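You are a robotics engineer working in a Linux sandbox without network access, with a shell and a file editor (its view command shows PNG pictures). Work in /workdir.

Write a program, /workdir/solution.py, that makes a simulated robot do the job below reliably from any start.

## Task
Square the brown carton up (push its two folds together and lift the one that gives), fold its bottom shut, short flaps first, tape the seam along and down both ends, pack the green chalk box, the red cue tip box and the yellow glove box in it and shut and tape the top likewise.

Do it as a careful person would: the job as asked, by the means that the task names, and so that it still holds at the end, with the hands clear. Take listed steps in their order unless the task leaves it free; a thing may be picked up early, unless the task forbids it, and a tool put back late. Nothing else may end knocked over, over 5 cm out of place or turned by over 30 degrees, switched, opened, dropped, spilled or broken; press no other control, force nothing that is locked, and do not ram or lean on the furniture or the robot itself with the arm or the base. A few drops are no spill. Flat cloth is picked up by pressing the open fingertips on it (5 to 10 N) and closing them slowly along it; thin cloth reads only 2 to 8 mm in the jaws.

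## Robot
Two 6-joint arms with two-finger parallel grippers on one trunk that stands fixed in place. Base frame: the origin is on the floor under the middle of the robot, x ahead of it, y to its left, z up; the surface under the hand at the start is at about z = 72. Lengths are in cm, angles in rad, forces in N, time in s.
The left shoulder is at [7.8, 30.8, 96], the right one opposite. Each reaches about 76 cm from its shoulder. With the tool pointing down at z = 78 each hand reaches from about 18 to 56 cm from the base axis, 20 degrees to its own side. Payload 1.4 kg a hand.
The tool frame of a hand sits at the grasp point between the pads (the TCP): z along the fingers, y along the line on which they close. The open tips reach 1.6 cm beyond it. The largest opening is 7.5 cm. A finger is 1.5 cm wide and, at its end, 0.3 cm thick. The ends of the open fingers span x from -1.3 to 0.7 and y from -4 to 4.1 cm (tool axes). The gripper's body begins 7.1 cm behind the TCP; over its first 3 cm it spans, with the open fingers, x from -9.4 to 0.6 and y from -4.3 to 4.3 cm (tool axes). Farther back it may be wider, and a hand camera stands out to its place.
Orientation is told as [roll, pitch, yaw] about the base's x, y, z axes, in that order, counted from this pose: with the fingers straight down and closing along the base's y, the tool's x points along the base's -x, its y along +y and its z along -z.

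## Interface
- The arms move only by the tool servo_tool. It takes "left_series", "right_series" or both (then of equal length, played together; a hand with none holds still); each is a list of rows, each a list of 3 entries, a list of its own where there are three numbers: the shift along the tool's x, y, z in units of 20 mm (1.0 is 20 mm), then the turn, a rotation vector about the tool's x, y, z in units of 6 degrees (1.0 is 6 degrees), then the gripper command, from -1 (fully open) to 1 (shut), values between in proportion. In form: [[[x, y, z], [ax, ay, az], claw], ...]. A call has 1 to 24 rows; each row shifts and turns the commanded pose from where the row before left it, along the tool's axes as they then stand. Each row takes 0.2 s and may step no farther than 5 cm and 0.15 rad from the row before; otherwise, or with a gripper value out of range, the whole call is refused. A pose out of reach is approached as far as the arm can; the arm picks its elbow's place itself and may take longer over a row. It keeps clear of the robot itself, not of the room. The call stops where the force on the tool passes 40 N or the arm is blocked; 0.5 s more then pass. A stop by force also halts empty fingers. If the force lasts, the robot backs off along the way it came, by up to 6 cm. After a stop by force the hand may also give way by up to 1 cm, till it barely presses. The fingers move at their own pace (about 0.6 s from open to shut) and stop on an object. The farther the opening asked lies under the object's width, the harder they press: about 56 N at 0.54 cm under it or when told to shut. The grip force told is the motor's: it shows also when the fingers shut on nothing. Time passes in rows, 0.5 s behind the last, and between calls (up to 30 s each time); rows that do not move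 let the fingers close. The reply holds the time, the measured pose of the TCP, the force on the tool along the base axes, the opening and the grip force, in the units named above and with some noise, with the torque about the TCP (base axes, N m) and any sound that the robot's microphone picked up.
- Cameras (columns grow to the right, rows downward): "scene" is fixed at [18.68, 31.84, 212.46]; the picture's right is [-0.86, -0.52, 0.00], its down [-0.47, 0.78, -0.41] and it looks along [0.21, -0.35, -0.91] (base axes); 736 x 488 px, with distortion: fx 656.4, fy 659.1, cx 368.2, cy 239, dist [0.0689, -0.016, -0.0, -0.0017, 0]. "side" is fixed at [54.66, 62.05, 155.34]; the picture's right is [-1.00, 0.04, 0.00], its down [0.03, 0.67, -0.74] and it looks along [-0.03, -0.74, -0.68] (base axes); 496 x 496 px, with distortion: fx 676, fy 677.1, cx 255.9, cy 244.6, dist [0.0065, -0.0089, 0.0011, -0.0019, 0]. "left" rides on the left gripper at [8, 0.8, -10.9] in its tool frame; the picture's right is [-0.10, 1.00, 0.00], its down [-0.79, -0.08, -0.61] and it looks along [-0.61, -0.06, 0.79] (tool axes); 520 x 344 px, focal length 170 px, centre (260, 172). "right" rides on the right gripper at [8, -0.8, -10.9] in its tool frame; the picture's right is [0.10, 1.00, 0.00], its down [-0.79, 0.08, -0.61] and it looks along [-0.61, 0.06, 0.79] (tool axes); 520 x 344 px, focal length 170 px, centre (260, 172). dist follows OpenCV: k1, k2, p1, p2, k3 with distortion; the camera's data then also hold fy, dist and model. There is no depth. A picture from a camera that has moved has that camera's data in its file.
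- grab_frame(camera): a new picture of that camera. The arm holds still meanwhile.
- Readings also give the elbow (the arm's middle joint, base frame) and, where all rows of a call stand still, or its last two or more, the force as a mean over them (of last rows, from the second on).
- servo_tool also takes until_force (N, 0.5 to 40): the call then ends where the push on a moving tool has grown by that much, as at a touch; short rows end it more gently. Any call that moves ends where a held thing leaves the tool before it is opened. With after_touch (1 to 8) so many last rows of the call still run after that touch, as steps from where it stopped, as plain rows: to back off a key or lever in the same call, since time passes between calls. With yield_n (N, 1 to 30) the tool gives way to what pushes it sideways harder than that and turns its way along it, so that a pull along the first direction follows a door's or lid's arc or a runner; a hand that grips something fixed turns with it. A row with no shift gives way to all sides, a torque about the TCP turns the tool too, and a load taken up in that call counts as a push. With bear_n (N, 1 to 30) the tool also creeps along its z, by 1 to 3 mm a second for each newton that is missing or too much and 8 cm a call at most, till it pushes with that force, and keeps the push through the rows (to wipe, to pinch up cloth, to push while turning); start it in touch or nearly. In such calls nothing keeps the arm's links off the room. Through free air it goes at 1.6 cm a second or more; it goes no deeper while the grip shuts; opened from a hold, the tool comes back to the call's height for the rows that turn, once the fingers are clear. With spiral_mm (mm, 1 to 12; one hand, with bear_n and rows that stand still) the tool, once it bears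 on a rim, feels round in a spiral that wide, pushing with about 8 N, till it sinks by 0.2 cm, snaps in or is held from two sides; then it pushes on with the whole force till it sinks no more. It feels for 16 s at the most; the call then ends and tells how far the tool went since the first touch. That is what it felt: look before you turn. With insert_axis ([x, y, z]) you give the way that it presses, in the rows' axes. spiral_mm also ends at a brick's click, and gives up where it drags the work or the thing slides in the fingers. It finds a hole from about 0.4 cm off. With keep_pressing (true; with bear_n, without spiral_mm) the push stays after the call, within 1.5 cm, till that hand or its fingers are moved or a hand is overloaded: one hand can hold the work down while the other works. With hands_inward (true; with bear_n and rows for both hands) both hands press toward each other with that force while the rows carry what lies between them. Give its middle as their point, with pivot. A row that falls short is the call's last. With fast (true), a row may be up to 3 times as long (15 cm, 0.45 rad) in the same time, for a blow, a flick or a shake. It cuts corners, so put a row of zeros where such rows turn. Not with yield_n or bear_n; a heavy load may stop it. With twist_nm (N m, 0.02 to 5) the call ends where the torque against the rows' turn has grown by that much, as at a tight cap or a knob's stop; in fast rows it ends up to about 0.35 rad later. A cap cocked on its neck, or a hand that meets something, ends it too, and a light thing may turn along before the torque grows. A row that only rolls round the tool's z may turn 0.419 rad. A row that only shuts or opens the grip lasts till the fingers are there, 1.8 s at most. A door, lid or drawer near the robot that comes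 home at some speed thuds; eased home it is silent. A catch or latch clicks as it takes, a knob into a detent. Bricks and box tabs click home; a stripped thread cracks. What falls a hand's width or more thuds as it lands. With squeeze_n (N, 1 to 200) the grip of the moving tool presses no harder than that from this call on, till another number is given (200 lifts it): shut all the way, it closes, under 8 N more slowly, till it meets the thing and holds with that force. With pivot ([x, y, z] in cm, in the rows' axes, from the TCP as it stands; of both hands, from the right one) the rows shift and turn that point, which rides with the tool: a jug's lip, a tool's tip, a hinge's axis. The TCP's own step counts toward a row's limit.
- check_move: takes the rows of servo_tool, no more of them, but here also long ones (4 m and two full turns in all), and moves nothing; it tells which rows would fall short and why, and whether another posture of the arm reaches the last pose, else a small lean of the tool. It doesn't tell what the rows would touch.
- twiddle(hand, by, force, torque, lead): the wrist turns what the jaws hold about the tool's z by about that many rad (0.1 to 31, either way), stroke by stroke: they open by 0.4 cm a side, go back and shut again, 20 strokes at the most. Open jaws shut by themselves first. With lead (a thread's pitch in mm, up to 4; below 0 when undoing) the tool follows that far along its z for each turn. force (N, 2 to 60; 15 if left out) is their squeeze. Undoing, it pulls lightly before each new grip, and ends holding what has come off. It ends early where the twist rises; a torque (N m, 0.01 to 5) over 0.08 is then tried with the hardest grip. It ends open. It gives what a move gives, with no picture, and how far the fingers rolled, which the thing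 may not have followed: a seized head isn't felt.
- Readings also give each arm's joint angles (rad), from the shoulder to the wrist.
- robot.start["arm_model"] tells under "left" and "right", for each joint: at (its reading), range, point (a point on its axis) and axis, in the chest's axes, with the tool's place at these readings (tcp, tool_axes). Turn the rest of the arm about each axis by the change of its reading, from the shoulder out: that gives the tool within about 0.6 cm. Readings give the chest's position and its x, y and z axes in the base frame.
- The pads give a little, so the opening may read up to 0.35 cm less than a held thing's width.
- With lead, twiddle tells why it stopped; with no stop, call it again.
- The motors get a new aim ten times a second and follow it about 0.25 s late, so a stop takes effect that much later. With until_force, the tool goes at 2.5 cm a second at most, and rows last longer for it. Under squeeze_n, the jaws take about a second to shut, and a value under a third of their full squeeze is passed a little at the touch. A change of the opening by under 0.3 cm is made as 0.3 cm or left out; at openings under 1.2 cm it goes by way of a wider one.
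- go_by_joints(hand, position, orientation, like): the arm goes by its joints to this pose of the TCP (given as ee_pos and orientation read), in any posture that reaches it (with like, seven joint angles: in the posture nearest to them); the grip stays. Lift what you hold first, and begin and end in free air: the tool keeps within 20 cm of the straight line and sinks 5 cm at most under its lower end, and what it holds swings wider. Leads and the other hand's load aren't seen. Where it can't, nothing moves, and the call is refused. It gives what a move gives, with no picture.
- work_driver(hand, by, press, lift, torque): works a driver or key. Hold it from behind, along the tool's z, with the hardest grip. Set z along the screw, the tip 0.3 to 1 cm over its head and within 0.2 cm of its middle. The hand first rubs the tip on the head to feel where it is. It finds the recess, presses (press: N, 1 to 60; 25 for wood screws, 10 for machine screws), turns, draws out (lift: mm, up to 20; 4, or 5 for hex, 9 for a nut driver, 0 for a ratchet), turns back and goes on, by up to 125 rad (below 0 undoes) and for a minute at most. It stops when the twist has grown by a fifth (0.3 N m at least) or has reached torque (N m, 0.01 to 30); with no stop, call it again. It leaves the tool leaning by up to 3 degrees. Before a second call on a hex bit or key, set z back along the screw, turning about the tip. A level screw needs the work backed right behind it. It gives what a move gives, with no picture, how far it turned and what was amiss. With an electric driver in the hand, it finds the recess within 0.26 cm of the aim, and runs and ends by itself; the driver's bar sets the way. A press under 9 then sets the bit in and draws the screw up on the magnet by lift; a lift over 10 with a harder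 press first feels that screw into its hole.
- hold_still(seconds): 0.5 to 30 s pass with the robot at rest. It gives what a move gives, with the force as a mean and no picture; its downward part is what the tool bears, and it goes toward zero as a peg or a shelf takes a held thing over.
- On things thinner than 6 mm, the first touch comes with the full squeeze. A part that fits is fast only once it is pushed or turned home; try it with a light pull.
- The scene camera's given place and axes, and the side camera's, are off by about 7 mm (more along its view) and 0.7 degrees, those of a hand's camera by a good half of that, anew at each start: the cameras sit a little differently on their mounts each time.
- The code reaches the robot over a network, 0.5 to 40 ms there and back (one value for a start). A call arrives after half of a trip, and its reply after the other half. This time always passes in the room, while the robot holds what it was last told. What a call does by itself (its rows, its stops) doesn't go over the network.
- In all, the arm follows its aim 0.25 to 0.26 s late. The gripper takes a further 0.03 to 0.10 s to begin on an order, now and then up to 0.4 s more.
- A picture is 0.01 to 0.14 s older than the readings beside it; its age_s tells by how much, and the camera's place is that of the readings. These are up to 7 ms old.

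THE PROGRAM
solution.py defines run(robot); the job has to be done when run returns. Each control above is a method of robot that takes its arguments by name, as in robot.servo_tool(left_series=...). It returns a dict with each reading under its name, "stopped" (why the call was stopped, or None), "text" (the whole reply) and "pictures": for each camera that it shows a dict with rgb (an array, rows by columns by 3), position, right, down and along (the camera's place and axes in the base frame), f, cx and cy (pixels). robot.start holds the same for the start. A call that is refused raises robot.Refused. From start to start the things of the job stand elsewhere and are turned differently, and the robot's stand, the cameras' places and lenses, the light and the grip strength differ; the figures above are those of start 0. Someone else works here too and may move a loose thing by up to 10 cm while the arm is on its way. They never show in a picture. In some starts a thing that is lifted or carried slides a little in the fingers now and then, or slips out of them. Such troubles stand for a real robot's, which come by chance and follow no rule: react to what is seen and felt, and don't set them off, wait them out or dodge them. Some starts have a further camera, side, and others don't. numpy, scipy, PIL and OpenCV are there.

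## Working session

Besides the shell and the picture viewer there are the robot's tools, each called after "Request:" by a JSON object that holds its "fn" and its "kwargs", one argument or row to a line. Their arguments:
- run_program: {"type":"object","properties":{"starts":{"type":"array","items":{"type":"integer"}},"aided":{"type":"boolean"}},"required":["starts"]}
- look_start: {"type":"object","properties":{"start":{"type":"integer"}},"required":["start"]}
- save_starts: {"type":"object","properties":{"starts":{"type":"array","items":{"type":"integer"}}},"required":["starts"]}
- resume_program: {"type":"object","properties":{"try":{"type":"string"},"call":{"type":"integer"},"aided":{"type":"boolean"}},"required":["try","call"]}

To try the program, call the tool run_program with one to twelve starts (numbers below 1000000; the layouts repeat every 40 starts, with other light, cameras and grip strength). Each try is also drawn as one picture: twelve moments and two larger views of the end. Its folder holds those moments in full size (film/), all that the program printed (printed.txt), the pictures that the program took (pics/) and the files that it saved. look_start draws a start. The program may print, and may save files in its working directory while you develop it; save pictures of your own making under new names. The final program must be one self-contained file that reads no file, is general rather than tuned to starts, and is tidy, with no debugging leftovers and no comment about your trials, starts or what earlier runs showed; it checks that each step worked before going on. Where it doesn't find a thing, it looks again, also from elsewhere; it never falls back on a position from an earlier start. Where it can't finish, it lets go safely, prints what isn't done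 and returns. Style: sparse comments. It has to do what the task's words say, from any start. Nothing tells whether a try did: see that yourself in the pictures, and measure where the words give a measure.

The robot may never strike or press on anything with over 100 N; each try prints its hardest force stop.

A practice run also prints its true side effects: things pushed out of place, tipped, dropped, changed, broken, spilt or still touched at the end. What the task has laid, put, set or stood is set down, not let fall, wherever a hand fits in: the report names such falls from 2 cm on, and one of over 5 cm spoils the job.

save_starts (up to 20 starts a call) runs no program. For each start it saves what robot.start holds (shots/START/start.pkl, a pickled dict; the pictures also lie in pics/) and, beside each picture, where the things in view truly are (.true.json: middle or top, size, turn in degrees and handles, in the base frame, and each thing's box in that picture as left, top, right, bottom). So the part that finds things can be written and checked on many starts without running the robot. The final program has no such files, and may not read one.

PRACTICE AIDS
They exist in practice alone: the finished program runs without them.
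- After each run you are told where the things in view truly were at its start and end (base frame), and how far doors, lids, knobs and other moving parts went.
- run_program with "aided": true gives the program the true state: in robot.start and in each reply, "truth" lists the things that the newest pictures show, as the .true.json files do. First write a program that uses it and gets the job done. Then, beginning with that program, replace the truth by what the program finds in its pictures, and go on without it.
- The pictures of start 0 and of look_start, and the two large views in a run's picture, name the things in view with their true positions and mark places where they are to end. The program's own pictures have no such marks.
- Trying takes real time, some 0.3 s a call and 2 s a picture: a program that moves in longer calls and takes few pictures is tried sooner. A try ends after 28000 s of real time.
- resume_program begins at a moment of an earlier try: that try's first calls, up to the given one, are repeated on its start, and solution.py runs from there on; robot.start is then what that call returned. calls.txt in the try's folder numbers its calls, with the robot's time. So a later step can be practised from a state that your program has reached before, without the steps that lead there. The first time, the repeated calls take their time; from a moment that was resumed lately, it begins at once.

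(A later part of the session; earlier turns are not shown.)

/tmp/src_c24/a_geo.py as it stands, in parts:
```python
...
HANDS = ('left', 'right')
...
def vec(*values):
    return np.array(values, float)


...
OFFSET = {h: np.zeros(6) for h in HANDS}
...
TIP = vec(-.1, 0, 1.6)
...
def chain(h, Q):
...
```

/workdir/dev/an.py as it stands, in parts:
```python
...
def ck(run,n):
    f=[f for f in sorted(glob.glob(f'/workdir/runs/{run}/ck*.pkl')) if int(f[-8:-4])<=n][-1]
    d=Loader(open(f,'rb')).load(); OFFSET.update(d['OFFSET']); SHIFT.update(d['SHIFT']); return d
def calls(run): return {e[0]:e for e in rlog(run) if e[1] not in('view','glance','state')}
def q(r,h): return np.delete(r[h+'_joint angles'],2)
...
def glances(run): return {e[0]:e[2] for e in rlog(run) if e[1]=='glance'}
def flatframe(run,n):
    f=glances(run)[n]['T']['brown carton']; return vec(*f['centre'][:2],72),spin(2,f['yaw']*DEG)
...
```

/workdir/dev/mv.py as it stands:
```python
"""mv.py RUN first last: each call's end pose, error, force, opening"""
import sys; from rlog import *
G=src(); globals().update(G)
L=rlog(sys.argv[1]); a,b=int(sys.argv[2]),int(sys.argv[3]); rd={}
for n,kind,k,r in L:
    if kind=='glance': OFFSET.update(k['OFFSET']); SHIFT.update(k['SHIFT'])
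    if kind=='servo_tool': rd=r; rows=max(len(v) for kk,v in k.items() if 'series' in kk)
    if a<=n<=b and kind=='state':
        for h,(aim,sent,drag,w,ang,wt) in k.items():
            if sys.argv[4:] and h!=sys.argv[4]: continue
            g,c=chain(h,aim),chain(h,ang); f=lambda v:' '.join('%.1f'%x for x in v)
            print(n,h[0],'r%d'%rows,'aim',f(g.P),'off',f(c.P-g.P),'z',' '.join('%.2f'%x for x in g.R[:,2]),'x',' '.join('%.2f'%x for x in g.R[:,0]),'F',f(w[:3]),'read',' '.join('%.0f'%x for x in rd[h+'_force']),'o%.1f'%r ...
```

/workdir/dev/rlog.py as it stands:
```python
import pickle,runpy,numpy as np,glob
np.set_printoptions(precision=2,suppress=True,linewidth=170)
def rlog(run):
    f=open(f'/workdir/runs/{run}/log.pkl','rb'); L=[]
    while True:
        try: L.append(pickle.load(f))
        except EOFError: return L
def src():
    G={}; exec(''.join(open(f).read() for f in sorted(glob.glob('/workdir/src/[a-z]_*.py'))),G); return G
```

```bash
cd /workdir && sed -n 1,175p src/f_steps.py
```

```text
# ---------------------------------------------------------------- opening the carton

# A step as planned: the least room it leaves, where the hands begin, the action, and the room that a lone hand takes.
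Plan = namedtuple('Plan', 'room ready act sweep cost', defaults=(NOTHING, 0))
FREE = Way(force=0 * Z)


def lone(options, ready, act):
    return Plan(options.room[0], ready, act, np.vstack([hulls[0] for hulls in options.hulls]), options.cost[0])


def better(plans):
    return max(plans, key=lambda plan: worth(plan.room) - plan.cost)


def dragging(carton, goal, blocks):
    """Both hands press on the flat carton and draw it toward a pose."""
    options, tracks = {}, {}
    poses, up = [carton.but(x) for x in [carton.x[:3]] + carton.toward(goal, 4)], 15 * np.sin(carton.x[3] * DEG) * Z
    for h, along in (('left', (-8, -3, 2)), ('right', (12, 17, 22))):
        R = tacky(cone(-Z, (15, 35, 55), 8))
        i, s, t = combinations(range(len(R)), along, (-3.5, 3.5))
        spots = np.c_[s, t, np.interp(s, [-11, 4], [.8, 1.3])]
        tracks[h] = R[i], [tcp(place(pose.at, pose.axes, spots), R[i], -Z) for pose in poses]
        options[h] = rate(h, [Stage(P + 1.2 * Z, R[i], blocks, 0, -9 * Z) for P in tracks[h][1][::2]],
                          .03 * abs(s - 7.5 + 12 * -SIDE[h]) + R[i, 2, 2] + 1)
    *picks, spare = pair(options['left'], options['right'], [(k, k) for k in range(3)])
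    tracks = {h: (tracks[h][0][i], np.array(tracks[h][1])[:, i]) for h, i in zip(HANDS, picks)}

    def act(arms):
        arms.move(step=1, **{h: Way(P[0] + Z) for h, (_, P) in tracks.items()})
        arms.move(step=.4, **{h: Way(P[0], force=-9 * Z) for h, (_, P) in tracks.items()})
        arms.move(step=.7, **{h: [Way(q, force=-9 * Z + 4.5 * (q - p) / max(norm(q - p), .5)) for p, q in zip(P, P[1:])]
                              for h, (_, P) in tracks.items()})
        arms.move(**{h: [Way(force=-6 * Z), Way(P[-1] + Z, force=0 * Z), Way(P[-1] + 4 * Z + up)] for h, (_, P) in tracks.items()})
        return poses[-1]

    return Plan(spare, {h: Way(P[0] + 3 * Z + up, R, 0) for h, (R, P) in tracks.items()}, act)


def near_fold(carton, angle):
    e = carton.axes[:, 0]
    return carton.at + 11 * e + .4 * Z + 15 * tilted(e, Z, angle)


def strength(h, P, R, push):
    """How hard a hand can push before its joints lag too far."""
    return MOST_LEAD / norm(spring(h, chain(h, joints(h, P, R)[0]), push + 0 * P), axis=-1)


def shoved(carton):
    return carton.but(carton.x[:2] + 1.8 * carton.axes[:2, 0])


def squaring(flat, blocks, higher=0, squeeze=32):
    """The left fingertips shove the carton against the right ones, and these lift the fold that gives.

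    That takes least force with the tips' leading edges just under the creases. So the tips stand on the table, leaning
    as far as puts those edges there, and the right ones then stay in the notch that opens at their fold."""
    carton, (e, t, _) = shoved(flat), flat.axes.T
    L = cone(-Z, (25, 35, 45, 55), 24)
    lead, low, vague = nose(L, e, .8)
    far = carton.at - 11 * e + low[:, None] * Z - lead
    bears = strength('left', far, L, e) + 5
    stop = rate('left', [Stage(far - 3.8 * e + Z, L, blocks), Stage(far - e + Z, L, blocks + carton.but(85, 3).blocks(), 0, 24 * e)],
                20 * np.maximum(abs(low - .29) - .04, 0) + 8 * vague + np.maximum(squeeze - bears, 0) / 3)
    lean, side, roll = combinations((12, 18, 24, 30, 36), np.arange(-40, 41, 10), np.arange(0, 360, 15))
    R = {a: frame(tilted(tilted(-Z, -e, np.interp(a, [20, 60], [1, 0]) * (lean - 12) + 12), t, side), x=tilted(-t, -e, roll))
         for a in (2, 14, 20, 30, 40, 55, 70, 82)}
    lead, over, vague = nose(R[2], -e, 1.3)
    close, edge = carton.at + 26 * e + over[:, None] * Z - lead, apply(np.swapaxes(R[2], 1, 2), lead)
    P = {a: near_fold(carton, a) - .2 * Z * (a > 25) - apply(R[a], edge) for a in R}
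    pushes = strength('right', P[14], R[14], -e)
    lift = rate('right', [Stage(close + .8 * Z, R[2], blocks), Stage(P[14], R[14], blocks, 0, -28 * e)]
                + [Stage(P[a], R[a], blocks) for a in (40, 82)],
                8 * vague + 10 * np.maximum(abs(over - .92 - higher) - .05, 0) + abs(side) / 100
                + np.maximum(squeeze - pushes, 0) / 3 + np.maximum(norm((close - BASE['right'])[:, :2], axis=1) - 33, 0) / 2)
    i, j, spare = pair(stop, lift, [(0, 0)] + [(1, k) for k in range(4)])
    first, folds = {'left': L[i], 'right': R[2][j]}, {'left': far[i], 'right': close[j]}
    feet, squeeze = {'left': far[i] - 3.8 * e, 'right': close[j]}, min(squeeze, bears[i], pushes[j])

    def act(arms):
        def given():
            tips = [p + Q @ (first[h].T @ (carton.at + s * e - folds[h])) for h, s in (('left', -11), ('right', 26))
                    for p, Q in [arms.pose(h)]]
            return 37 - norm(tips[0] - tips[1])

        def press(up, left, right):
            arms.move(step=.5, left=Way(force=left * e - 6 * Z), right=Way(start + up * Z, force=-right * (e + .08 * Z)))

        def arc(*stations):
            pushes = [f * unit(carton.at - 11 * e - near_fold(carton, a)) for a, f in stations]
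            arms.move(step=1, left=[Way(force=-.9 * (push @ e) * e - 5 * Z) for push in pushes],
                      right=[Way(P[a][j] + start - close[j], R[a][j], force=push) for (a, _), push in zip(stations, pushes)])

        arms.move(step=1, **{h: Way(p + 1.6 * Z) for h, p in feet.items()})
        arms.move(step=.3, **{h: Way(p + .1 * Z, force=-4 * Z) for h, p in feet.items()})
        error = {h: arms.pose(h)[0] - p for h, p in feet.items()}
        if max(abs(error[h][2]) for h in HANDS) > 1.2:
            raise Trouble('a fingertip has not come down on the table')
        shove = far[i] + error['left'] * Z + (error['right'] @ e) * e
        arms.move(step=.4, left=[Way(force=-2.5 * Z), Way(shove, force=4 * e - 2.5 * Z), Way(force=11 * e - 4.5 * Z)],
                  right=[Way(), Way(), Way(force=-3 * e - 4 * Z)])
        start = arms.pose('right')[0] - .5 * e
        arms.move(left=Way(force=13 * e - 5 * Z), right=Way(start, force=-13 * e - 4 * Z))
        before = given()
        if before > 3.5:
            raise Trouble('a fingertip has slipped over its fold')
        press(1.5, 15, 17)
        press(3, 20, 24)
        more = [np.clip(37 - norm(arms.read[h + '_force']), 0, max(squeeze - 24, 0)) for h in HANDS]
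        press(3, 20 + more[0], 24 + more[1])
        arms.wait(2.5)
        arc((20, 22), (30, 15), (40, 12))
        if not 1.4 < given() - before < 6:
            arms.move(step=1, left=[Way(), FREE], right=[Way(start + .5 * Z, first['right'], force=-10 * e), FREE])
            raise Trouble('the folds do not give')
        arc((55, 9), (70, 7), (82, 5))
        arms.wait(3)
        arc((70, 2), (55, 1), (40, 0))
        arms.move(left=Way(far[i] - 2.3 * e + 3 * Z, force=0 * Z), right=Way(P[30][j] + 3.5 * e, R[40][j]))
        return carton.but(30, 3)

    cost = stop.cost[stop.index == i][0] + lift.cost[lift.index == j][0]
    corners = np.array([near_fold(carton, a) - 12.55 * t for a in range(25, 70, 4)])
    return Plan(min(spare, max(2.2 - .6 * cost, -1), 2 * distance(corners, [PLATE]).min() - 1), {h: Way(feet[h] + 4 * Z, first[h], 0) for h in HANDS}, act)


def on_end_wall(carton, R, angle, gap):
    """The TCP for a finger that leans on the near end wall, or on the fold above it while the wall overhangs."""
    e = carton.axes[:, 0]
    finger = np.maximum(angle, np.arctan2(-R[..., 2, 2], -R[..., 2] @ e) / DEG)
    return tcp(near_fold(carton, angle) - 1.8 * tilted(e, Z, finger) + gap * tilted(-Z, e, finger), R)


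def overfolding(carton, blocks):
    """The left hand pins a flap while the right one pushes the walls past square, so that they stay square."""
    (e, t, _), rest = carton.axes.T, min(carton.x[3], 80)
    L, off = near(frame(t - Z, x=e), 32)
    i, along = combinations(range(len(L)), (-2, 1, 4))
    L, pins = L[i], tcp(carton.at + along[:, None] * e - 11.2 * t + .4 * Z, L[i], -Z)
    walls = blocks + carton.but(rest, 3).blocks()
    pin = rate('left', [Stage(pins + 1.2 * Z - 5 * L[..., 2], L, walls),
                        Stage(pins + 1.2 * Z, L, walls + carton.but(137, 3).blocks(), 0, -10 * Z)], off[i] + abs(along - 1) / 15)
    lean, side, roll = combinations((9, 20, 30), np.arange(-30, 31, 10), (-15, 0, 15, 30, 45))
    R = frame(tilted(tilted(-Z, -e, lean), t, side), x=tilted(-t, -e, roll))
    push = rate('right', [Stage(on_end_wall(carton, R, a, gap), R, blocks + carton.but(a, 3).blocks())
                          for a, gap in ((rest, 3), (90, 2), (112, 2), (135, 2))], lean / 60 + abs(side) / 50 + abs(roll) / 90)
    i, j, spare = pair(pin, push, [(0, 0)] + [(1, k) for k in range(4)])
    L, pin, R = L[i], pins[i], R[j]

    def arc(angles, force):
        return [Way(on_end_wall(carton, R, a, .5), force=force * tilted(Z, -e, max(a, 90))) for a in angles]

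    def act(arms):
        arms.move(step=1.2, left=Way(pin + Z), right=Way(on_end_wall(carton, R, rest, 1)))
        arms.move(step=.4, left=Way(pin, force=-10 * Z))
        arms.move(step=1.2, right=arc(np.linspace(rest + 5, 135, 12), 3))
        arms.wait(6)
        arms.move(step=1.5, right=arc(range(125, 74, -10), 0) + [Way(on_end_wall(carton, R, 75, 3) + 2 * Z)])
        arms.move(left=[Way(pin + Z, force=0 * Z), Way(pin + Z - 5 * L[:, 2])])
        return carton.but(87, 3)

    return Plan(spare, {'left': Way(pin + Z - 5 * L[:, 2], L, 0), 'right': Way(on_end_wall(carton, R, rest, 3), R, 0)}, act)


def carry(arms, h, ways):
    """Pinch a flap at the first way, take it through the others and let go."""
    arms.move(step=1.5, **{h: ways[0]})
    arms.grip(h, 0, 25)
    if arms.width(h) > 1.5:
        raise Trouble('the fingers have not closed on the flap')
    arms.move(step=1, swing=.06, **{h: ways[1:-2]})
```

```bash
cd /workdir && cat src/b_arm.py; dev/py dev/mv.py 116_start145 88 98 | cut -c1-220
```

```text
# ---------------------------------------------------------------- motion

Way = namedtuple('Way', 'p R opening force at', defaults=(None,) * 5)
Load = namedtuple('Load', 'weight centre balls thing origin', defaults=(None, None))
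EMPTY = Load(0, 0 * Z, NOTHING)
MOST_LEAD = .49


class Arms:
    """Moves the hands in true coordinates, allowing for joint offsets, friction, loads and pushes."""

    def __init__(self, robot):
        self.robot, self.read, self.heard = robot, dict(robot.start), ''
        self.load = {h: EMPTY for h in HANDS}
        self.opening = {h: self.read[h + '_opening'] for h in HANDS}
        self.sent, self.aim, self.drag, self.wrench, self.unsure = {}, {}, {}, {}, {}
        for h in HANDS:
            self.reset(h)

    def angles(self, h):
        return np.delete(self.read[h + '_joint angles'], 2) + OFFSET[h]

    def reset(self, h):
        self.sent[h], self.aim[h] = self.angles(h) - OFFSET[h], self.angles(h)
        self.drag[h], self.wrench[h], self.unsure[h] = np.zeros(6), np.zeros(6), True

    def correct(self, h, offset, shift):
        self.aim[h] = self.aim[h] + offset
        OFFSET[h], SHIFT[h] = OFFSET[h] + offset, SHIFT[h] + shift

    def pose(self, h):
        return chain(h, self.angles(h))[:2]

    def goal(self, h):
        return chain(h, self.aim[h])[:2]

    def hull(self, h):
        return hull(chain(h, self.angles(h)), self.width(h), self.load[h].balls)

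    def width(self, h):
        return self.read[h + '_opening']

    def give(self, h, direction):
        """How far (cm) a newton bends the arm in a direction."""
        c = chain(h, self.aim[h])
        return (chain(h, self.aim[h] + spring(h, c, direction)).P - c.P) @ direction

    def carrying(self, *hands):
        return any(self.load[h].weight for h in hands)

    def note(self, reply):
        self.read.update({k: v for k, v in reply.items() if k != 'pictures'})
        self.heard += reply.get('heard') or ''

    def wait(self, seconds):
        self.note(self.robot.hold_still(seconds=seconds))

    def lead(self, h, Q, opening, wrenches):
        """The joint commands under which the arm comes to the true angles Q and exerts the wrenches."""
        c, load, drags = chain(h, Q), self.load[h], []
        for step in np.diff(np.vstack([self.aim[h], Q]), axis=0):
            drags.append(np.clip((drags[-1] if drags else self.drag[h]) + step / (.3 * DEG), -1, 1))
        weight = load.weight * Z
        free = Q + lag(c, np.array(drags), load.weight)
        free += spring(h, c, weight + 0 * c.P, np.cross(c.R @ load.centre / 100, weight))
        push = spring(h, c, wrenches[:, :3], wrenches[:, 3:])
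        push /= np.maximum(norm(push, axis=1, keepdims=True) / MOST_LEAD, 1)
        tries = limited(h, free + np.linspace(1, 0, 11)[:, None, None] * push, .01)
        allowed = guard(h, tries, opening) > 0
        allowed[-1] = True
        return tries[allowed.argmax(0), np.arange(len(Q))] - OFFSET[h], drags[-1]

    def play(self, tracks, leeway=3, **options):
        """Run tracks of (true joint angles, opening, wrench), one a hand; rows may fall a little short."""
        tracks = {h: [np.array(column) for column in zip(*track)] for h, track in tracks.items()}
        led, needs = {}, []
        for h, (Q, openings, wrenches) in tracks.items():
            commands, self.drag[h] = self.lead(h, Q, openings.max(), wrenches)
            led[h] = np.vstack([self.sent[h], commands])
            c = chain(h, led[h])
            needs += [norm(np.diff(c.P, axis=0), axis=1) / 4.5,
                      norm(rotvec(np.swapaxes(c.R[:-1], 1, 2) @ c.R[1:]), axis=1) / .135]
        parts = np.maximum(np.ceil(np.max(needs, 0)), 1).astype(int)
        steps = [(i, (k + 1) / n) for i, n in enumerate(parts) for k in range(n)]
        for first in range(0, len(steps), 24):
            batch, rows, sent = steps[first:first + 24], {}, {}
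            for h, (_, openings, _) in tracks.items():
                sent[h] = np.array([self.sent[h]] + [led[h][i] * (1 - u) + led[h][i + 1] * u for i, u in batch])
                c = chain(h, sent[h])
                back = np.swapaxes(c.R[:-1], 1, 2)
                shifts = (back @ np.diff(c.P, axis=0)[..., None])[..., 0] / 2
                turns = rotvec(back @ c.R[1:]) / (6 * DEG)
                rows[h + '_series'] = [[s.tolist(), t.tolist(), float(np.clip(1 - openings[i] / 3.75, -1, 1))]
                                       for s, t, (i, _) in zip(shifts, turns, batch)]
            try:
                reply = self.robot.servo_tool(**rows, **options)
            except self.robot.Refused as refusal:
                raise Trouble(str(refusal))
            self.note(reply)
            why = reply['stopped'] or next((f'{key}: {reply[key]}' for key in reply if 'out of reach' in key), '')
            row = re.search(r'row (\d+)', why)
            done = min(int(row[1]), len(batch)) if row else len(batch)
            end = batch[done - 1][0]
            for h, (Q, openings, wrenches) in tracks.items():
                self.sent[h], self.aim[h] = sent[h][done], Q[end]
                self.opening[h], self.wrench[h] = openings[end], wrenches[end]
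                if reply['stopped'] and f'({OTHER[h]} hand)' not in why:
                    self.reset(h)
                elif why:
                    self.sent[h], self.unsure[h] = sent[h][done - 1:done + 1].mean(0), True
            short = re.search(r'short by ([\d.]+) cm', why)
            lacking = float(short[1]) + .2 if short else 1 if 'left the tool' in why and not self.carrying(*tracks) else np.inf
            if lacking < min(leeway, 1.5):
                rest = {h: list(zip(*track))[min(end + bool(short), len(track[0]) - 1):] for h, track in tracks.items()}
                return self.play(rest, leeway - lacking, **options) if end + bool(short) < len(parts) else None
            if why:
                raise Trouble(why)

    def move(self, step=2.5, swing=.09, rows=1, squeeze=None, **hands):
        """Lead hands in straight lines through ways; what a way leaves out stays as it is."""
        hands = {h: [ways] if isinstance(ways, Way) else ways for h, ways in hands.items()}
        now = {h: (*self.goal(h), self.opening[h], self.wrench[h]) for h in hands}
        tracks = {h: [] for h in hands}
        for i in range(max(map(len, hands.values()))):
            then, count = {}, rows
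            for h, ways in hands.items():
                way = ways[i] if i < len(ways) else Way()
                p, R, opening = (old if new is None else new for old, new in zip(now[h], way[:3]))
                wrench = now[h][3]
                if way.force is not None:
                    wrench = np.r_[way.force, np.cross(0 * Z if way.at is None else way.at - p, way.force) / 100]
                then[h] = p, R, opening, wrench
                count = max(count, norm(p - now[h][0]) / step, norm(rotvec(now[h][1].T @ R)) / swing,
                            norm((wrench - now[h][3])[:3]) / 1.5, norm((wrench - now[h][3])[3:]) / .3)
            count = int(np.ceil(count - 1e-6))
            u = np.arange(1, count + 1)[:, None] / count
            for h in hands:
                (p0, R0, _, w0), (p1, R1, opening, w1) = now[h], then[h]
                Q = joints(h, p0 + (p1 - p0) * u, R0 @ Rotation.from_rotvec(rotvec(R0.T @ R1) * u).as_matrix())[0]
                if norm(chain(h, Q[-1]).P - p1) > 3 or slack(h, Q).min() < -.15:
                    raise Trouble(f'the {h} hand cannot reach')
                tracks[h] += [(limited(h, q), opening, w0 + (w1 - w0) * k) for q, k in zip(Q, u)]
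            now = then
        self.play(tracks, **({} if squeeze is None else {'squeeze_n': squeeze}))

    def grip(self, h, opening, squeeze=200):
        self.move(rows=4 if opening else 7, squeeze=squeeze, **{h: Way(opening=opening)})

    def withdraw(self, h):
        """Draw a hand back or up, whichever there is room for."""
        p, R = self.goal(h)
        shifts = np.array([2 * Z - 5 * R[:, 2], -5 * R[:, 2], 5 * Z, 4 * Z + 3 * X, 4 * Z - 3 * X, 3 * Z, Z - 2 * R[:, 2]])
        Q, margin = joints(h, p + shifts, np.broadcast_to(R, (len(shifts), 3, 3)))
        body = hull(chain(h, Q), self.width(h), self.load[h].balls)
        spare = np.min([10 * margin, guard(h, Q, self.width(h)), apart(body, self.hull(OTHER[h])) - .5], 0)
        if spare.max() > 0:
            self.move(step=1.5, **{h: Way(p + shifts[(spare > 0).argmax()], force=0 * Z)})

    def let_go(self):
        """Ease off, open hands that carry nothing, and draw back."""
        with suppress(Trouble):
            self.move(rows=4, **{h: Way(*self.pose(h), force=0 * Z) for h in HANDS})
        for h in HANDS:
            if not self.carrying(h) and self.width(h) < 7:
                with suppress(Trouble):
                    self.grip(h, min(self.width(h) + 3.5, 7.5))
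            with suppress(Trouble):
                self.withdraw(h)

    def settle(self, h):
        """Name the commanded pose anew: it is lost at a stop, and drifts when rows fall short by too little to be told."""
        if self.unsure[h]:
            self.reset(h)
        c = chain(h, self.sent[h])
        try:
            self.note(self.robot.go_by_joints(
                hand=h, position=(c.P - SHIFT[h]).tolist(), like=np.insert(self.sent[h], 2, 0).tolist(),
                orientation=Rotation.from_matrix(c.R * [-1, 1, -1]).as_euler('xyz').tolist()))
            self.unsure[h] = False
        except self.robot.Refused:
            pass

    def glide(self, **routes):
        """Follow routes of joint angles through free air; hands given together arrive together."""
        fine, count = {}, 1
        for h, route in routes.items():
            if self.unsure[h]:
                self.settle(h)
            points = np.vstack([self.aim[h]] + list(route))
            Q = np.vstack([np.linspace(a, b, 20) for a, b in zip(points, points[1:])])
            c = chain(h, Q)
            pace = np.max([norm(np.diff(c.P, axis=0), axis=1) / 3.6, abs(np.diff(Q, axis=0)).max(1) / .11,
                           norm(rotvec(np.swapaxes(c.R[:-1], 1, 2) @ c.R[1:]), axis=1) / .11], 0)
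            fine[h] = Q, np.r_[0, np.cumsum(pace + 1e-9)] * (1.25 if self.load[h].weight else 1)
            count = max(count, int(np.ceil(fine[h][1][-1])))
        u = np.r_[np.arange(1, count) / count, 1 - .35 / count, 1]
        self.play({h: [(q, self.opening[h], np.zeros(6)) for q in np.transpose([np.interp(u * t[-1], t, j) for j in Q.T])]
                   for h, (Q, t) in fine.items()})
        for h in routes:
            if norm(self.pose(h)[0] - self.goal(h)[0]) > .75:
                self.settle(h)

    def route(self, h, goal, blocks, other, opening, seed):
        """Joint angles that lead to the goal, and by how much they lack the room that is wanted."""
        rng, start, held, weights = np.random.default_rng(seed), self.aim[h], self.load[h].balls, vec(1.5, 1.5, 1.2, .8, .8, .4)
        blocks = list(blocks) + [TOP]

        def clear(Q):
            c = chain(h, Q)
            body = np.concatenate([skin(c, opening, held), links(c)], -2)
            return np.stack([room(body, blocks), np.minimum(guard(h, Q, opening), room(body, [PLATE])) + 1,
                             apart(hull(c, opening, held), other) - 1.2], -1)

        ends = clear(np.array([start, goal])) - .3

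        def lack(Q):
            eased = [e + 5 * norm((Q - q) * weights, axis=-1)[..., None] for e, q in zip(ends, (start, goal))]
            return np.maximum(np.minimum(3, np.minimum(*eased)) - clear(Q), 0).max(-1)

        plain, drawn = [start, goal], []
        for q, far in ((start, goal), (goal, start)):
            c = chain(h, q)
            shifts = np.vstack([vec([8, 0], [16, 0], [24, 0], [2, -6], [6, -11]) @ [Z, c.R[:, 2]], rng.uniform(.2, 1, (120, 1)) * (
                5 * rng.normal(size=(120, 3)) + rng.uniform([0, -12], [20, 0], (120, 2)) @ [Z, c.R[:, 2]])])
            near = joints(h, c.P + shifts, np.broadcast_to(c.R, (125, 3, 3)))[0]
            plain.append(limited(h, near[:5], .02))
            drawn.append(near[5:] + (far - q) * rng.uniform(0, .6, (120, 6)) * (rng.random((120, 1)) < .5))
        between = start + (goal - start) * rng.random((160, 6)) + rng.normal(size=(160, 6)) * [.25, .2, .3, .3, .25, .2]
        drawn = limited(h, np.vstack(drawn + [between - rng.random((160, 1)) * [0, .5, .2, 0, 0, 0]]), .08)
        nodes = np.vstack(plain + [drawn[np.argsort(lack(drawn) + .01 * rng.random(len(drawn)))[:40 + 35 * seed]]])
        length = norm((nodes[:, None] - nodes) * weights, axis=-1)
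        lacks, checked, best = 0 * length, set(), (np.inf, None, None)
        for attempt in range(120):
            if attempt == 1:
                u = np.linspace(0, 1, 12)[1:, None, None, None] ** 2
                lacks[:2] = np.maximum(lacks[:2], lack(nodes[:2, None] * (1 - u) + nodes * u).max(0))
                lacks[:, :2] = lacks[:2].T
            if attempt == 12:
                i, j = np.triu_indices(len(nodes))
                lacks[i, j] = lacks[j, i] = np.maximum(lacks[i, j], lack((nodes[i] + nodes[j]) / 2))
            before, path = dijkstra(length + .1 + 4 * lacks, indices=1, return_predecessors=True)[1], [0]
            while path[-1] != 1:
                path.append(before[path[-1]])
            edges = list(zip(path, path[1:]))
            fresh = set(edges) - checked
            for i, j in fresh:
                lacks[i, j] = lacks[j, i] = lack(np.linspace(nodes[i], nodes[j], int(length[i, j] * 16) + 3)).max()
            checked |= fresh
            total = sum(length[e] + .1 + 4 * lacks[e] for e in edges)
            if total < best[0]:
                best = total, nodes[path[1:]], max(lacks[e] for e in edges)
            if not fresh or total < length[0, 1] + .2:
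                break
        return best[1:]

    def travel(self, h, goal, blocks, opening=None):
        """Go through free air to a way, or to joint angles."""
        if isinstance(goal, Way):
            opening, (goal, margin) = goal.opening, joints(h, goal.p, goal.R)
            if margin < -.03:
                raise Trouble(f'the {h} hand cannot reach')
        opening = self.opening[h] if opening is None else opening
        for seed in range(3):
            route, lack = self.route(h, limited(h, goal), blocks, self.hull(OTHER[h]), max(opening, self.width(h)), seed)
            if lack < 1.6 + .4 * seed:
                self.opening[h] = opening
                try:
                    return self.glide(**{h: route})
                except Trouble as trouble:
                    if 'out of reach' not in str(trouble):
                        raise
        raise NoWay(f'the {h} hand finds no free way')
89 l r3 aim 53.9 11.9 75.2 off -0.2 0.1 -0.2 z 0.01 -0.57 -0.82 x -0.87 0.40 -0.29 F 0.0 0.0 0.0 read -2 0 3 o0.0
89 r r3 aim 22.7 -17.7 75.4 off -0.4 -0.0 -0.2 z 0.12 0.57 -0.81 x -0.32 0.80 0.51 F 0.0 0.0 0.0 read -0 1 4 o0.0
90 l r5 aim 53.9 11.9 73.7 off -0.5 0.4 -0.5 z 0.01 -0.57 -0.82 x -0.87 0.40 -0.29 F 0.0 0.0 -4.0 read -1 3 7 o0.0
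90 r r5 aim 22.7 -17.7 73.9 off -0.1 -0.2 -0.1 z 0.12 0.57 -0.81 x -0.32 0.80 0.51 F 0.0 0.0 -4.0 read -0 -2 8 o0.0
91 l r17 aim 50.9 9.3 73.2 off -0.8 -0.3 0.2 z 0.01 -0.57 -0.82 x -0.87 0.40 -0.29 F -8.2 -7.4 -4.5 read 9 6 2 o0.0
91 r r17 aim 22.7 -17.7 73.9 off -0.1 -0.1 -0.1 z 0.12 0.57 -0.81 x -0.32 0.80 0.51 F 2.2 2.0 -4.0 read -3 -5 10 o0.0
92 l r7 aim 50.9 9.3 73.2 off -0.9 -0.4 0.2 z 0.01 -0.57 -0.82 x -0.87 0.40 -0.29 F -9.6 -8.7 -5.0 read 13 8 3 o0.0
92 r r7 aim 22.9 -17.5 73.9 off -0.4 0.2 0.1 z 0.12 0.57 -0.81 x -0.32 0.80 0.51 F 9.6 8.7 -4.0 read -11 -10 10 o0.0
93 l r4 aim 50.9 9.3 73.2 off -0.9 -0.3 0.1 z 0.01 -0.57 -0.82 x -0.87 0.40 -0.29 F -11.1 -10.1 -6.0 read 12 10 3 o0.0
93 r r4 aim 22.9 -17.5 75.4 off -0.2 0.1 -0.2 z 0.12 0.57 -0.81 x -0.32 0.80 0.51 F 12.6 11.4 -1.4 read -10 -10 -7 o0.0
94 l r5 aim 50.9 9.3 73.2 off -0.9 -0.4 0.1 z 0.01 -0.57 -0.82 x -0.87 0.40 -0.29 F -14.8 -13.4 -6.0 read 13 11 3 o0.0
94 r r5 aim 22.9 -17.5 76.9 off 0.6 0.2 0.1 z 0.12 0.57 -0.81 x -0.32 0.80 0.51 F 17.8 16.1 -1.9 read -13 -13 -4 o0.0
95 l r5 aim 50.9 9.3 73.2 off -0.9 -0.4 0.1 z 0.01 -0.57 -0.82 x -0.87 0.40 -0.29 F -19.6 -17.8 -6.0 read 19 14 4 o0.0
95 r r5 aim 22.9 -17.5 76.9 off 1.0 0.8 1.0 z 0.12 0.57 -0.81 x -0.32 0.80 0.51 F 22.6 20.5 -2.4 read -17 -18 -1 o0.0
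97 l r14 aim 44.0 6.4 73.4 off 0.0 0.0 0.0 z -0.22 -0.57 -0.79 x -0.89 0.45 -0.07 F 0.0 0.0 0.0 read -1 -1 1 o0.0
97 r r14 aim 23.8 -16.7 78.9 off 8.0 0.9 4.0 z 0.11 0.56 -0.82 x -0.31 0.80 0.51 F 15.1 13.6 -3.3 read -1 0 2 o0.0
```

```bash
cd /workdir && ls runs/116_start145 | grep -v ^ck | head; sed -n 1,60p dev/an.py | cut -c1-170; grep -n "" runs/116_start145/calls.txt | sed -n 94,101p | cut -c1-260; sed -n 1,200p runs/116_start145/trace.txt | grep -n -i -B6 -A12 "82" | cut -c1-220 | head -60
```

```text
calls.txt
film
film.png
log.pkl
pics
printed.txt
solution.py
trace.txt
import sys,os,pickle,glob,re; sys.path.insert(0,'/workdir/dev')
os.environ['OMP_NUM_THREADS']=os.environ['OPENBLAS_NUM_THREADS']='1'
from rlog import src,rlog
import numpy as np
GG=src(); globals().update(GG)
np.set_printoptions(precision=2,suppress=True,linewidth=190)
class Loader(pickle.Unpickler):
    def persistent_load(s,k): return None if k=='robot' else GG[k]
def ck(run,n):
    f=[f for f in sorted(glob.glob(f'/workdir/runs/{run}/ck*.pkl')) if int(f[-8:-4])<=n][-1]
    d=Loader(open(f,'rb')).load(); OFFSET.update(d['OFFSET']); SHIFT.update(d['SHIFT']); return d
def calls(run): return {e[0]:e for e in rlog(run) if e[1] not in('view','glance','state')}
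def q(r,h): return np.delete(r[h+'_joint angles'],2)
def views(run,L=None):
    out={}
    for e in L or rlog(run):
        if e[1]=='view': v=View.__new__(View); v.__dict__.update(e[2]); v.rgb=cv2.imdecode(v.rgb,1); out[e[0]]=v
    return out
def moves(run,a,b,hands=HANDS,frame_=None):
    """tip positions after calls a..b in a frame (origin, axes)"""
    ck(run,a); C=calls(run); o,A=frame_ or (0*Z,np.eye(3))
    for n in range(a,b+1):
        if n in C and 'left_joint angles' in C[n][3]:
            r=C[n][3]; s=''
            for h in hands: c=chain(h,q(r,h)+OFFSET[h]); s+=' %s tip%s F%s w%.1f'%(h[0],(c.P+c.R@TIP-o)@A,np.round(vec(*r[h+'_force'])@A),r[h+'_opening'])
            print(n,'%.0f'%r['t'],s)
    for h in hands: print(h,'z',c.R[:,2]@A if h==hands[-1] else chain(h,q(r,h)+OFFSET[h]).R[:,2]@A,'x',chain(h,q(r,h)+OFFSET[h]).R[:,0]@A)
def glances(run): return {e[0]:e[2] for e in rlog(run) if e[1]=='glance'}
def flatframe(run,n):
    f=glances(run)[n]['T']['brown carton']; return vec(*f['centre'][:2],72),spin(2,f['yaw']*DEG)
def survey(run):
    """bench and sights of the tour"""
    d=ck(run,max(n for n in [int(f[-8:-4]) for f in glob.glob(f'/workdir/runs/{run}/ck*.pkl')] if n<60)); b=d['job'].bench; V=list(views(run).values())[:23]
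    for v in V: v.C,v.A=v.told; OFFSET0={h:OFFSET[h].copy() for h in HANDS}
    S={h:SHIFT[h].copy() for h in HANDS}
    for v in V:
        if v.camera in HANDS:
            h=v.camera; at,axes=b.eyes.mount[h]; C,A=v.told; v.told=C,A
        v.C,v.A=b.eyes.locate(v,b.eyes.fix[v.camera])
    return d,b,[Sight(v,b.white[v.camera]) for v in V]
def draw(v,shape,x,col=(0,255,0),im=None,k=1):
    im=cv2.resize(v.rgb[...,::-1],None,fx=k,fy=k,interpolation=cv2.INTER_CUBIC) if im is None else im
    for paint,pol in shape(vec(*x)[None]).items(): cv2.polylines(im,np.int32((v.project(pol[0])+.5)*k*16-8),True,col,1,cv2.LINE_AA,4)
    return im
def crop(im,v,p,r,k=1,size=300):
    c=(v.project(p)+.5)*k; r=r*v.f[0]/norm(p-v.C)*k; M=np.float32([[size/2/r,0,size/2-c[0]*size/2/r],[0,size/2/r,size/2-c[1]*size/2/r]]); return cv2.warpAffine(im,M,(size
def sheet(ims,cols,name='a'):
    ims=list(ims)+[0*ims[0]]*(-len(ims)%cols); cv2.imwrite(f'/workdir/v/{name}.jpg',np.vstack([np.hstack(ims[i:i+cols]) for i in range(0,len(ims),cols)]))
def gun_x(T): g=T['red tape gun']; return vec(*(vec(*g['centre'])+spin(2,g['yaw']*DEG)@[3.75,.85,0])[:2],g['yaw'])
def acts(run,name):
    out=[]
    for l in open(f'/workdir/runs/{run}/trace.txt'):
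        if ' ACT '+name in l: out.append([int(l.split()[0])])
        elif out and len(out[-1])==1 and (' done ' in l or 'TROUBLE' in l): out[-1]+=[int(l.split()[0]),l.strip()[11:50]]
    return out
def why(h,stages,cost=0,top=1):
    """per-stage margins of the best candidate"""
    o=RATE(h,stages,cost,top); n=max(len(s.P) if s.P.ndim>1 else 1 for s in stages); i=o.index[0]; out=[]
    for s in stages:
        P,R=np.broadcast_to(s.P,(n,3))[i],np.broadcast_to(s.R,(n,3,3))[i]; Q,m=joints(h,P,R); c=chain(h,Q); L=Q+spring(h,c,s.force)
94:94 189.2 s servo_tool
95:95 190.7 s servo_tool
96:96 193.7 s hold_still
97:97 195.4 s servo_tool
98:98 197.0 s hold_still
99:99 200.3 s servo_tool
100:100 202.0 s servo_tool
101:101 203.5 s servo_tool
7-  54    88   corner [51.7 35.8 72.0] [-45.8] offsets [0.2 0.6 0.3 0.7 2.6 -0.9] [0.1 0.4 0.2 -2.1 1.4 -4.3] fixed 6
8-  54    88 STEP 1 squaring the carton up
9-  54    88  plan sliding left room2.6 cpu0.0
10-  58   122   see red box off0.3 [53.4 13.1 -45.0] err [-0.1 -0.3 -1.0] z1.5 tilt0 f0.84/1.7 cpu0.3
11-  58   122  ACT sliding
12-  62   130  done sliding
13:  67   137   see red box off0.8 [59.3 20.2 -44.4] err [-0.1 -0.0 -0.4] z1.5 tilt0 f0.82/2.8 f0.74/3.0 cpu0.5
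14-  67   137  plan dragging left right room3.0 cpu0.3
15-  73   149   see carton off0.3 [40.5 -1.5 -158.9 4.5] err [-0.5 -0.3 0.1 2.5] tilt0 f0.97/1.0 cpu0.5
16-  73   149  ACT dragging
17-  77   158  done dragging
18:  82   166   see carton off2.2 [43.6 2.3 -137.9 2.2] err [-0.5 -0.4 0.1 0.2] tilt0 f0.98/3.0 cpu0.4
19:  82   166  plan squaring left right room0.9 cpu0.1
20-  88   177   see carton off0.1 [43.6 2.3 -138.0 3.0] err [-0.5 -0.4 -0.0 1.0] tilt0 f0.99/2.0 cpu0.5
21-  88   177  ACT squaring
22:  97   195      ! [('stopped', 'stopped in row 7 (left hand): the force on the tool passed its limit at 82 N (the readings are from after the stop); the commanded pose is now the measured one')]
23:  97   195  TROUBLE stopped in row 7 (left hand): the force on the tool passed its limit at 82 N (the readings are from after the stop); the commanded pose is now the measured one @ play:463 < play:2708 < move:490 < a
24- 111   217   see carton off9.6 [42.9 3.8 -117.0 17.0] err [-0.7 -0.4 0.0 -0.6] tilt0 f0.98/3.0 f0.98/3.0 cpu1.2
25- 111   217  plan overfolding left right room-0.0 cpu0.1
26- 116   227   see carton off0.5 [43.2 3.9 -116.6 18.3] err [-0.4 -0.3 0.4 0.7] tilt0 f0.97/1.7 cpu0.5
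27- 116   227  ACT overfolding
28- 123   250  done overfolding
29- 128   256   see carton off0.3 [43.4 4.0 -116.8 90.9] err [-0.4 -0.1 0.2 0.7] tilt0 f0.97/2.9 cpu0.4
30- 128   256 STEP 2 standing it up
31- 128   256  plan standing_up left room0.5 cpu0.1
32- 133   266   see carton off0.2 [43.5 3.9 -116.9 90.5] err [-0.3 -0.2 0.1 0.3] tilt0 f0.81/2.8 cpu0.4
33- 133   266  ACT standing_up
34- 140   289  done standing_up
35- 145   294   see carton off3.4 [42.9 -7.1 132.9 -4.5 -0.0 0.0 -0.0 -0.0] err [-0.1 -0.4 0.9 -0.3 1.5 0.1 -0.0 -0.0] z12.6 tilt90 f0.93/2.7 f0.93/2.7 cpu1.3
--
74- 276   532      ! [('heard', 'rip, rip')]
75- 277   534      ! [('heard', 'rip')]
76- 278   536      ! [('heard', 'rip')]
77- 279   538      ! [('heard', 'rip')]
78- 280   540      ! [('heard', 'rip')]
79- 281   542      ! [('heard', 'rip')]
80: 282   544      ! [('heard', 'rip')]
81- 284   548      ! [('heard', 'rip')]
82- 285   551      ! [('heard', 'snap')]
83- 288   558  done taping
84- 300   578   see carton off0.6 [42.8 -6.5 138.1 -1.1 92.0 92.0 90.0 90.0] err [-0.3 -0.2 0.1 0.5 0.3 -1.5 -0.5 -0.4] z12.6 tilt90 f0.92/3.0 cpu0.4
85- 300   578 STEP 5 turning it over
86- 300   578  plan on_axle left right room3.0 cpu1.1
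87- 306   593   see carton off0.2 [42.9 -6.5 137.4 -1.4 92.0 92.0 90.0 90.0] err [-0.2 -0.1 -0.6 0.3 0.3 -1.5 -0.5 -0.4] z12.6 tilt90 f0.95/2.4 cpu0.5
88- 306   593  ACT on_axle
89- 313   605  done on_axle
90- 318   612   see carton off1.0 [35.7 -0.2 137.4] err [-3.0 2.6 0.3] z11.3 tilt89 f0.85/3.0 cpu0.4
91- 318   612   hyp Toppled [35.7 -0.2 137.4] f0.85/3.0 s1350
92- 318   612   hyp Standing [37.3 -1.9 133.8 2.5 92.0 92.0 90.0 90.0] f0.64/3.0 s1057
--
122- 394   751   see yellow box off2.4 [67.8 6.0 -4.2] err [-0.4 0.3 -0.2] z1.7 tilt0 f0.77/2.6 f0.74/2.5 cpu0.5
123- 394   751  plan shifting left room3.0 cpu0.3
124- 400   767   see carton off0.3 [42.4 -6.3 137.1 2.1 0.0 0.0 0.0 -0.0] err [-0.0 -0.4 0.1 0.9 -0.3 0.2 -1.3 -3.6] z5.2 tilt90 f0.64/2.7 cpu0.5
125- 400   767  ACT shifting
126- 406   780  done shifting
127- 411   784   see carton off0.4 [33.6 -3.3 137.2 1.0 0.0 0.0 0.0 -0.0] err [-0.1 -0.4 0.2 0.4 1.3 0.2 -1.3 -3.6] z5.2 tilt90 f0.63/3.0 f0.63/3.0 cpu1.4
128: 416   792   see yellow box off0.6 [68.2 5.8 -2.9] err [-0.0 0.1 1.1] z1.7 tilt0 f0.82/2.9 f0.59/2.9 cpu0.6
129- 416   792  plan sliding left room3.0 cpu0.0
130- 421   802   see yellow box off0.4 [68.0 5.6 -3.4] err [-0.2 -0.1 0.6] z1.7 tilt0 f0.79/2.1 cpu0.4
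131- 421   802  ACT sliding
```

```bash
cd /workdir && cat > /tmp/q1.py <<'E'
from an import *
run='116_start145'
C=calls(run); d=ck(run,88)
o,A=flatframe(run,88) if 88 in glances(run) else (None,None)
print(o,A[:,0])
for n in range(89,100):
    r=C[n][3]; s=''
    for h in HANDS:
        c=chain(h,q(r,h)+OFFSET[h]); s+=' %s tip%s F%s'%(h[0],(c.P+c.R@TIP-o)@A,np.round(vec(*r[h+'_force'])@A))
    print(n,C[n][1],s)
kw=C[97][2]
print(kw.keys())
E
dev/py /tmp/q1.py; ls runs/116_start145/film; ls runs/116_start145/pics | head -50 | tr '\n' ' '
```

```text
[44.1  2.7 72. ] [-0.74 -0.67  0.  ]
89 servo_tool  l tip[-12.8    0.17   1.79] F[ 1. -1.  3.] r tip[29.24  0.1   1.93] F[-0. -1.  4.]
90 servo_tool  l tip[-12.8   -0.22  -0.08] F[-1. -3.  7.] r tip[29.08  0.46  0.49] F[1. 1. 8.]
91 servo_tool  l tip[-8.1   0.06  0.16] F[-11.   2.   2.] r tip[29.03  0.39  0.54] F[ 5.  2. 10.]
92 servo_tool  l tip[-7.97  0.07  0.11] F[-15.   2.   3.] r tip[28.73 -0.03  0.63] F[15.  1. 10.]
93 servo_tool  l tip[-7.96  0.05  0.06] F[-16.   1.   3.] r tip[28.6   0.17  1.81] F[14.  1. -7.]
94 servo_tool  l tip[-7.95  0.11  0.06] F[-17.   0.   3.] r tip[27.89  0.67  3.67] F[19.  1. -4.]
95 servo_tool  l tip[-7.96  0.17  0.03] F[-24.   2.   4.] r tip[27.15  0.41  4.59] F[25.  2. -1.]
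96 hold_still  l tip[-8.57  0.17  0.08] F[-24.  -1.   4.] r tip[26.14  0.25  5.87] F[26.  1.  2.]
97 servo_tool  l tip[-1.55 -2.27  0.09] F[1. 0. 1.] r tip[20.4   5.24  9.8 ] F[ 0. -1.  2.]
98 hold_still  l tip[-1.61 -2.18  0.11] F[ 2. -2.  0.] r tip[20.43  5.21  9.77] F[ 1. -1.  2.]
99 servo_tool  l tip[-1.68 -2.11  0.17] F[ 3. -1.  0.] r tip[21.28  4.58  9.03] F[ 0. -0.  4.]
dict_keys(['left_series', 'right_series'])
00_0s.png
01_130s.png
02_282s.png
03_530s.png
04_671s.png
05_792s.png
06_875s.png
07_944s.png
08_1039s.png
09_1130s.png
10_1233s.png
11_1277s.png
000_left.json 000_left.png 000_right.json 000_right.png 000_scene.json 000_scene.png 000_side.json 000_side.png 010_left.json 010_left.png 012_left.json 012_left.png 015_left.json 015_left.png 017_left.json 017_left.png 021_left.json 021_left.png 023_left.json 023_left.png 027_left.json 027_left.png 029_left.json 029_left.png 032_left.json 032_left.png 034_left.json 034_left.png 037_left.json 037_left.png 039_right.json 039_right.png 041_right.json 041_right.png 044_right.json 044_right.png 046_right.json 046_right.png 049_right.json 049_right.png 051_right.json 051_right.png 055_right.json 055_right.png 057_right.json 057_right.png 060_right.json 060_right.png 062_right.json 062_right.png 
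```

```bash
cd /workdir && grep -h "hardest\|passed its limit" runs/11[0-6]_*/trace.txt | cut -c1-170 | grep -o "TROUBLE stopped in row [0-9]* ([a-z]* hand): the force on the tool passed its limit at [0-9]* N" | sort | uniq -c; grep -H "TROUBLE.*passed its limit" runs/*/trace.txt | sed 's/stopped in row.*limit at//; s/(the readings.*one//' | cut -c1-200 | tail -40
```

```text
      1 TROUBLE stopped in row 12 (left hand): the force on the tool passed its limit at 41 N
      1 TROUBLE stopped in row 5 (right hand): the force on the tool passed its limit at 41 N
      1 TROUBLE stopped in row 7 (left hand): the force on the tool passed its limit at 82 N
runs/086_start13/trace.txt: 193   322  TROUBLE  72 N  @ play:430 < play:2206 < move:457 < move:2287 < push:1335 < act:1349 < act:2223 < act:2267 < perform:1813 < perform:2271 < perform:2225 < step:181
runs/091_start11/trace.txt: 585  1023  TROUBLE  102 N  @ play:439 < play:2279 < move:466 < press_and_drag:1521 < act:1621 < act:2296 < perform:1877 < perform:2298 < step:1882 < slide:2039 < act:2185
runs/093_start1/trace.txt: 413   797  TROUBLE  40 N  @ play:445 < play:2284 < move:472 < act:1162 < act:2301 < perform:1883 < perform:2303 < step:1888 < act:2066
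runs/093_start23/trace.txt:  73   152  TROUBLE  55 N  @ play:445 < play:2284 < move:472 < act:1151 < act:2301 < perform:1883 < perform:2303 < step:1888 < act:2066
runs/094_start45/trace.txt: 185   360  TROUBLE  40 N  @ play:454 < play:2417 < move:481 < act:1185 < act:2434 < perform:1957 < perform:2436 < step:1962 < act:2180
runs/094_start47/trace.txt:  83   170  TROUBLE  90 N  @ play:454 < play:2417 < move:481 < arc:1175 < act:1197 < act:2434 < perform:1957 < perform:2436 < step:1962 < act:2180
runs/094_start50/trace.txt:  80   167  TROUBLE  40 N  @ play:454 < play:2417 < move:481 < act:1190 < act:2434 < perform:1957 < perform:2436 < step:1962 < act:2180
runs/094_start50/trace.txt: 117   235  TROUBLE  51 N  @ play:454 < play:2417 < move:481 < act:1190 < act:2434 < perform:1957 < perform:2436 < step:1962 < act:2180
runs/094_start50/trace.txt: 154   302  TROUBLE  40 N  @ play:454 < play:2417 < move:481 < act:1190 < act:2434 < perform:1957 < perform:2436 < step:1962 < act:2180
runs/094_start50/trace.txt: 177   340  TROUBLE  40 N  @ play:454 < play:2417 < move:481 < act:1190 < act:2434 < perform:1957 < perform:2436 < step:1962 < act:2180
runs/094_start68/trace.txt: 133   265  TROUBLE  40 N  @ play:454 < play:2417 < move:481 < act:1186 < act:2434 < perform:1957 < perform:2436 < step:1962 < act:2180
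runs/094_start68/trace.txt: 173   342  TROUBLE  40 N  @ play:454 < play:2417 < move:481 < act:1190 < act:2434 < perform:1957 < perform:2436 < step:1962 < act:2180
runs/094_start68/trace.txt: 479  1135  TROUBLE  52 N  @ play:454 < play:2417 < move:481 < act:1186 < act:2434 < perform:1957 < perform:2436 < step:1962 < act:2180
runs/094_start68/trace.txt: 501  1168  TROUBLE  40 N  @ play:454 < play:2417 < move:481 < act:1186 < act:2434 < perform:1957 < perform:2436 < step:1962 < act:2180
runs/103_start80/trace.txt: 176   348  TROUBLE  44 N  @ play:459 < play:2493 < move:486 < press:1201 < act:1223 < act:2520 < perform:2025 < perform:2522 < step:2030 < act:2260
runs/103_start82/trace.txt:  84   176  TROUBLE  40 N  @ play:459 < play:2493 < move:486 < arc:1205 < act:1225 < act:2520 < perform:2025 < perform:2522 < step:2030 < act:2260
runs/103_start82/trace.txt: 178   364  TROUBLE  40 N  @ play:459 < play:2493 < move:486 < act:1214 < act:2520 < perform:2025 < perform:2522 < step:2030 < act:2260
runs/103_start82/trace.txt: 199   398  TROUBLE  40 N  @ play:459 < play:2493 < move:486 < act:1214 < act:2520 < perform:2025 < perform:2522 < step:2030 < act:2260
runs/105_start101/trace.txt: 489   973  TROUBLE  54 N  @ play:460 < play:2545 < move:487 < press_and_drag:1615 < act:1733 < act:2572 < perform:2064 < perform:2574 < step:2069 < slide:2262 < act:2447
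runs/105_start93/trace.txt:  97   194  TROUBLE  40 N  @ play:460 < play:2545 < move:487 < arc:1214 < act:1234 < act:2572 < perform:2064 < perform:2574 < step:2069 < act:2302
runs/105_start95/trace.txt: 139   284  TROUBLE  40 N  @ play:460 < play:2545 < move:487 < act:1223 < act:2572 < perform:2064 < perform:2574 < step:2069 < act:2302
runs/105_start95/trace.txt: 162   315  TROUBLE  40 N  @ play:460 < play:2545 < move:487 < act:1223 < act:2572 < perform:2064 < perform:2574 < step:2069 < act:2302
runs/105_start95/trace.txt: 183   344  TROUBLE  40 N  @ play:460 < play:2545 < move:487 < act:1223 < act:2572 < perform:2064 < perform:2574 < step:2069 < act:2302
runs/105_start96/trace.txt: 171   357  TROUBLE  91 N  @ play:460 < play:2545 < move:487 < press:1210 < act:1230 < act:2572 < perform:2064 < perform:2574 < step:2069 < act:2302
runs/105_start96/trace.txt: 212   428  TROUBLE  41 N  @ play:460 < play:2545 < move:487 < press:1210 < act:1232 < act:2572 < perform:2064 < perform:2574 < step:2069 < act:2302
runs/105_start96/trace.txt: 247   488  TROUBLE  40 N  @ play:460 < play:2545 < move:487 < act:1223 < act:2572 < perform:2064 < perform:2574 < step:2069 < act:2302
runs/105_start96/trace.txt: 268   519  TROUBLE  40 N  @ play:460 < play:2545 < move:487 < act:1223 < act:2572 < perform:2064 < perform:2574 < step:2069 < act:2302
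runs/105_start96/trace.txt: 289   551  TROUBLE  40 N  @ play:460 < play:2545 < move:487 < act:1223 < act:2572 < perform:2064 < perform:2574 < step:2069 < act:2302
runs/105_start96/trace.txt: 310   582  TROUBLE  40 N  @ play:460 < play:2545 < move:487 < act:1223 < act:2572 < perform:2064 < perform:2574 < step:2069 < act:2302
runs/105_start96/trace.txt: 363   686  TROUBLE  40 N  @ play:460 < play:2545 < move:487 < press:1210 < act:1232 < act:2572 < perform:2064 < perform:2574 < step:2069 < act:2302
runs/105_start96/trace.txt: 400   750  TROUBLE  40 N  @ play:460 < play:2545 < move:487 < act:1223 < act:2572 < perform:2064 < perform:2574 < step:2069 < act:2302
runs/105_start96/trace.txt: 424   787  TROUBLE  49 N  @ play:460 < play:2545 < move:487 < press:1210 < act:1230 < act:2572 < perform:2064 < perform:2574 < step:2069 < act:2302
runs/105_start96/trace.txt: 459   849  TROUBLE  40 N  @ play:460 < play:2545 < move:487 < act:1223 < act:2572 < perform:2064 < perform:2574 < step:2069 < act:2302
runs/113_start132/trace.txt: 182   368  TROUBLE  41 N  @ play:463 < play:2693 < move:490 < carry:1305 < act:1349 < act:2720 < perform:2174 < perform:2722 < tip:2223 < act:2460
runs/113_start137/trace.txt: 154   337  TROUBLE  41 N  @ play:463 < play:2693 < move:490 < act:1238 < act:2720 < perform:2174 < perform:2722 < step:2183 < act:2425
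runs/116_start145/trace.txt:  97   195  TROUBLE  82 N  @ play:463 < play:2708 < move:490 < arc:1231 < act:1252 < act:2735 < perform:2189 < perform:2737 < step:2198 < act:2440
```

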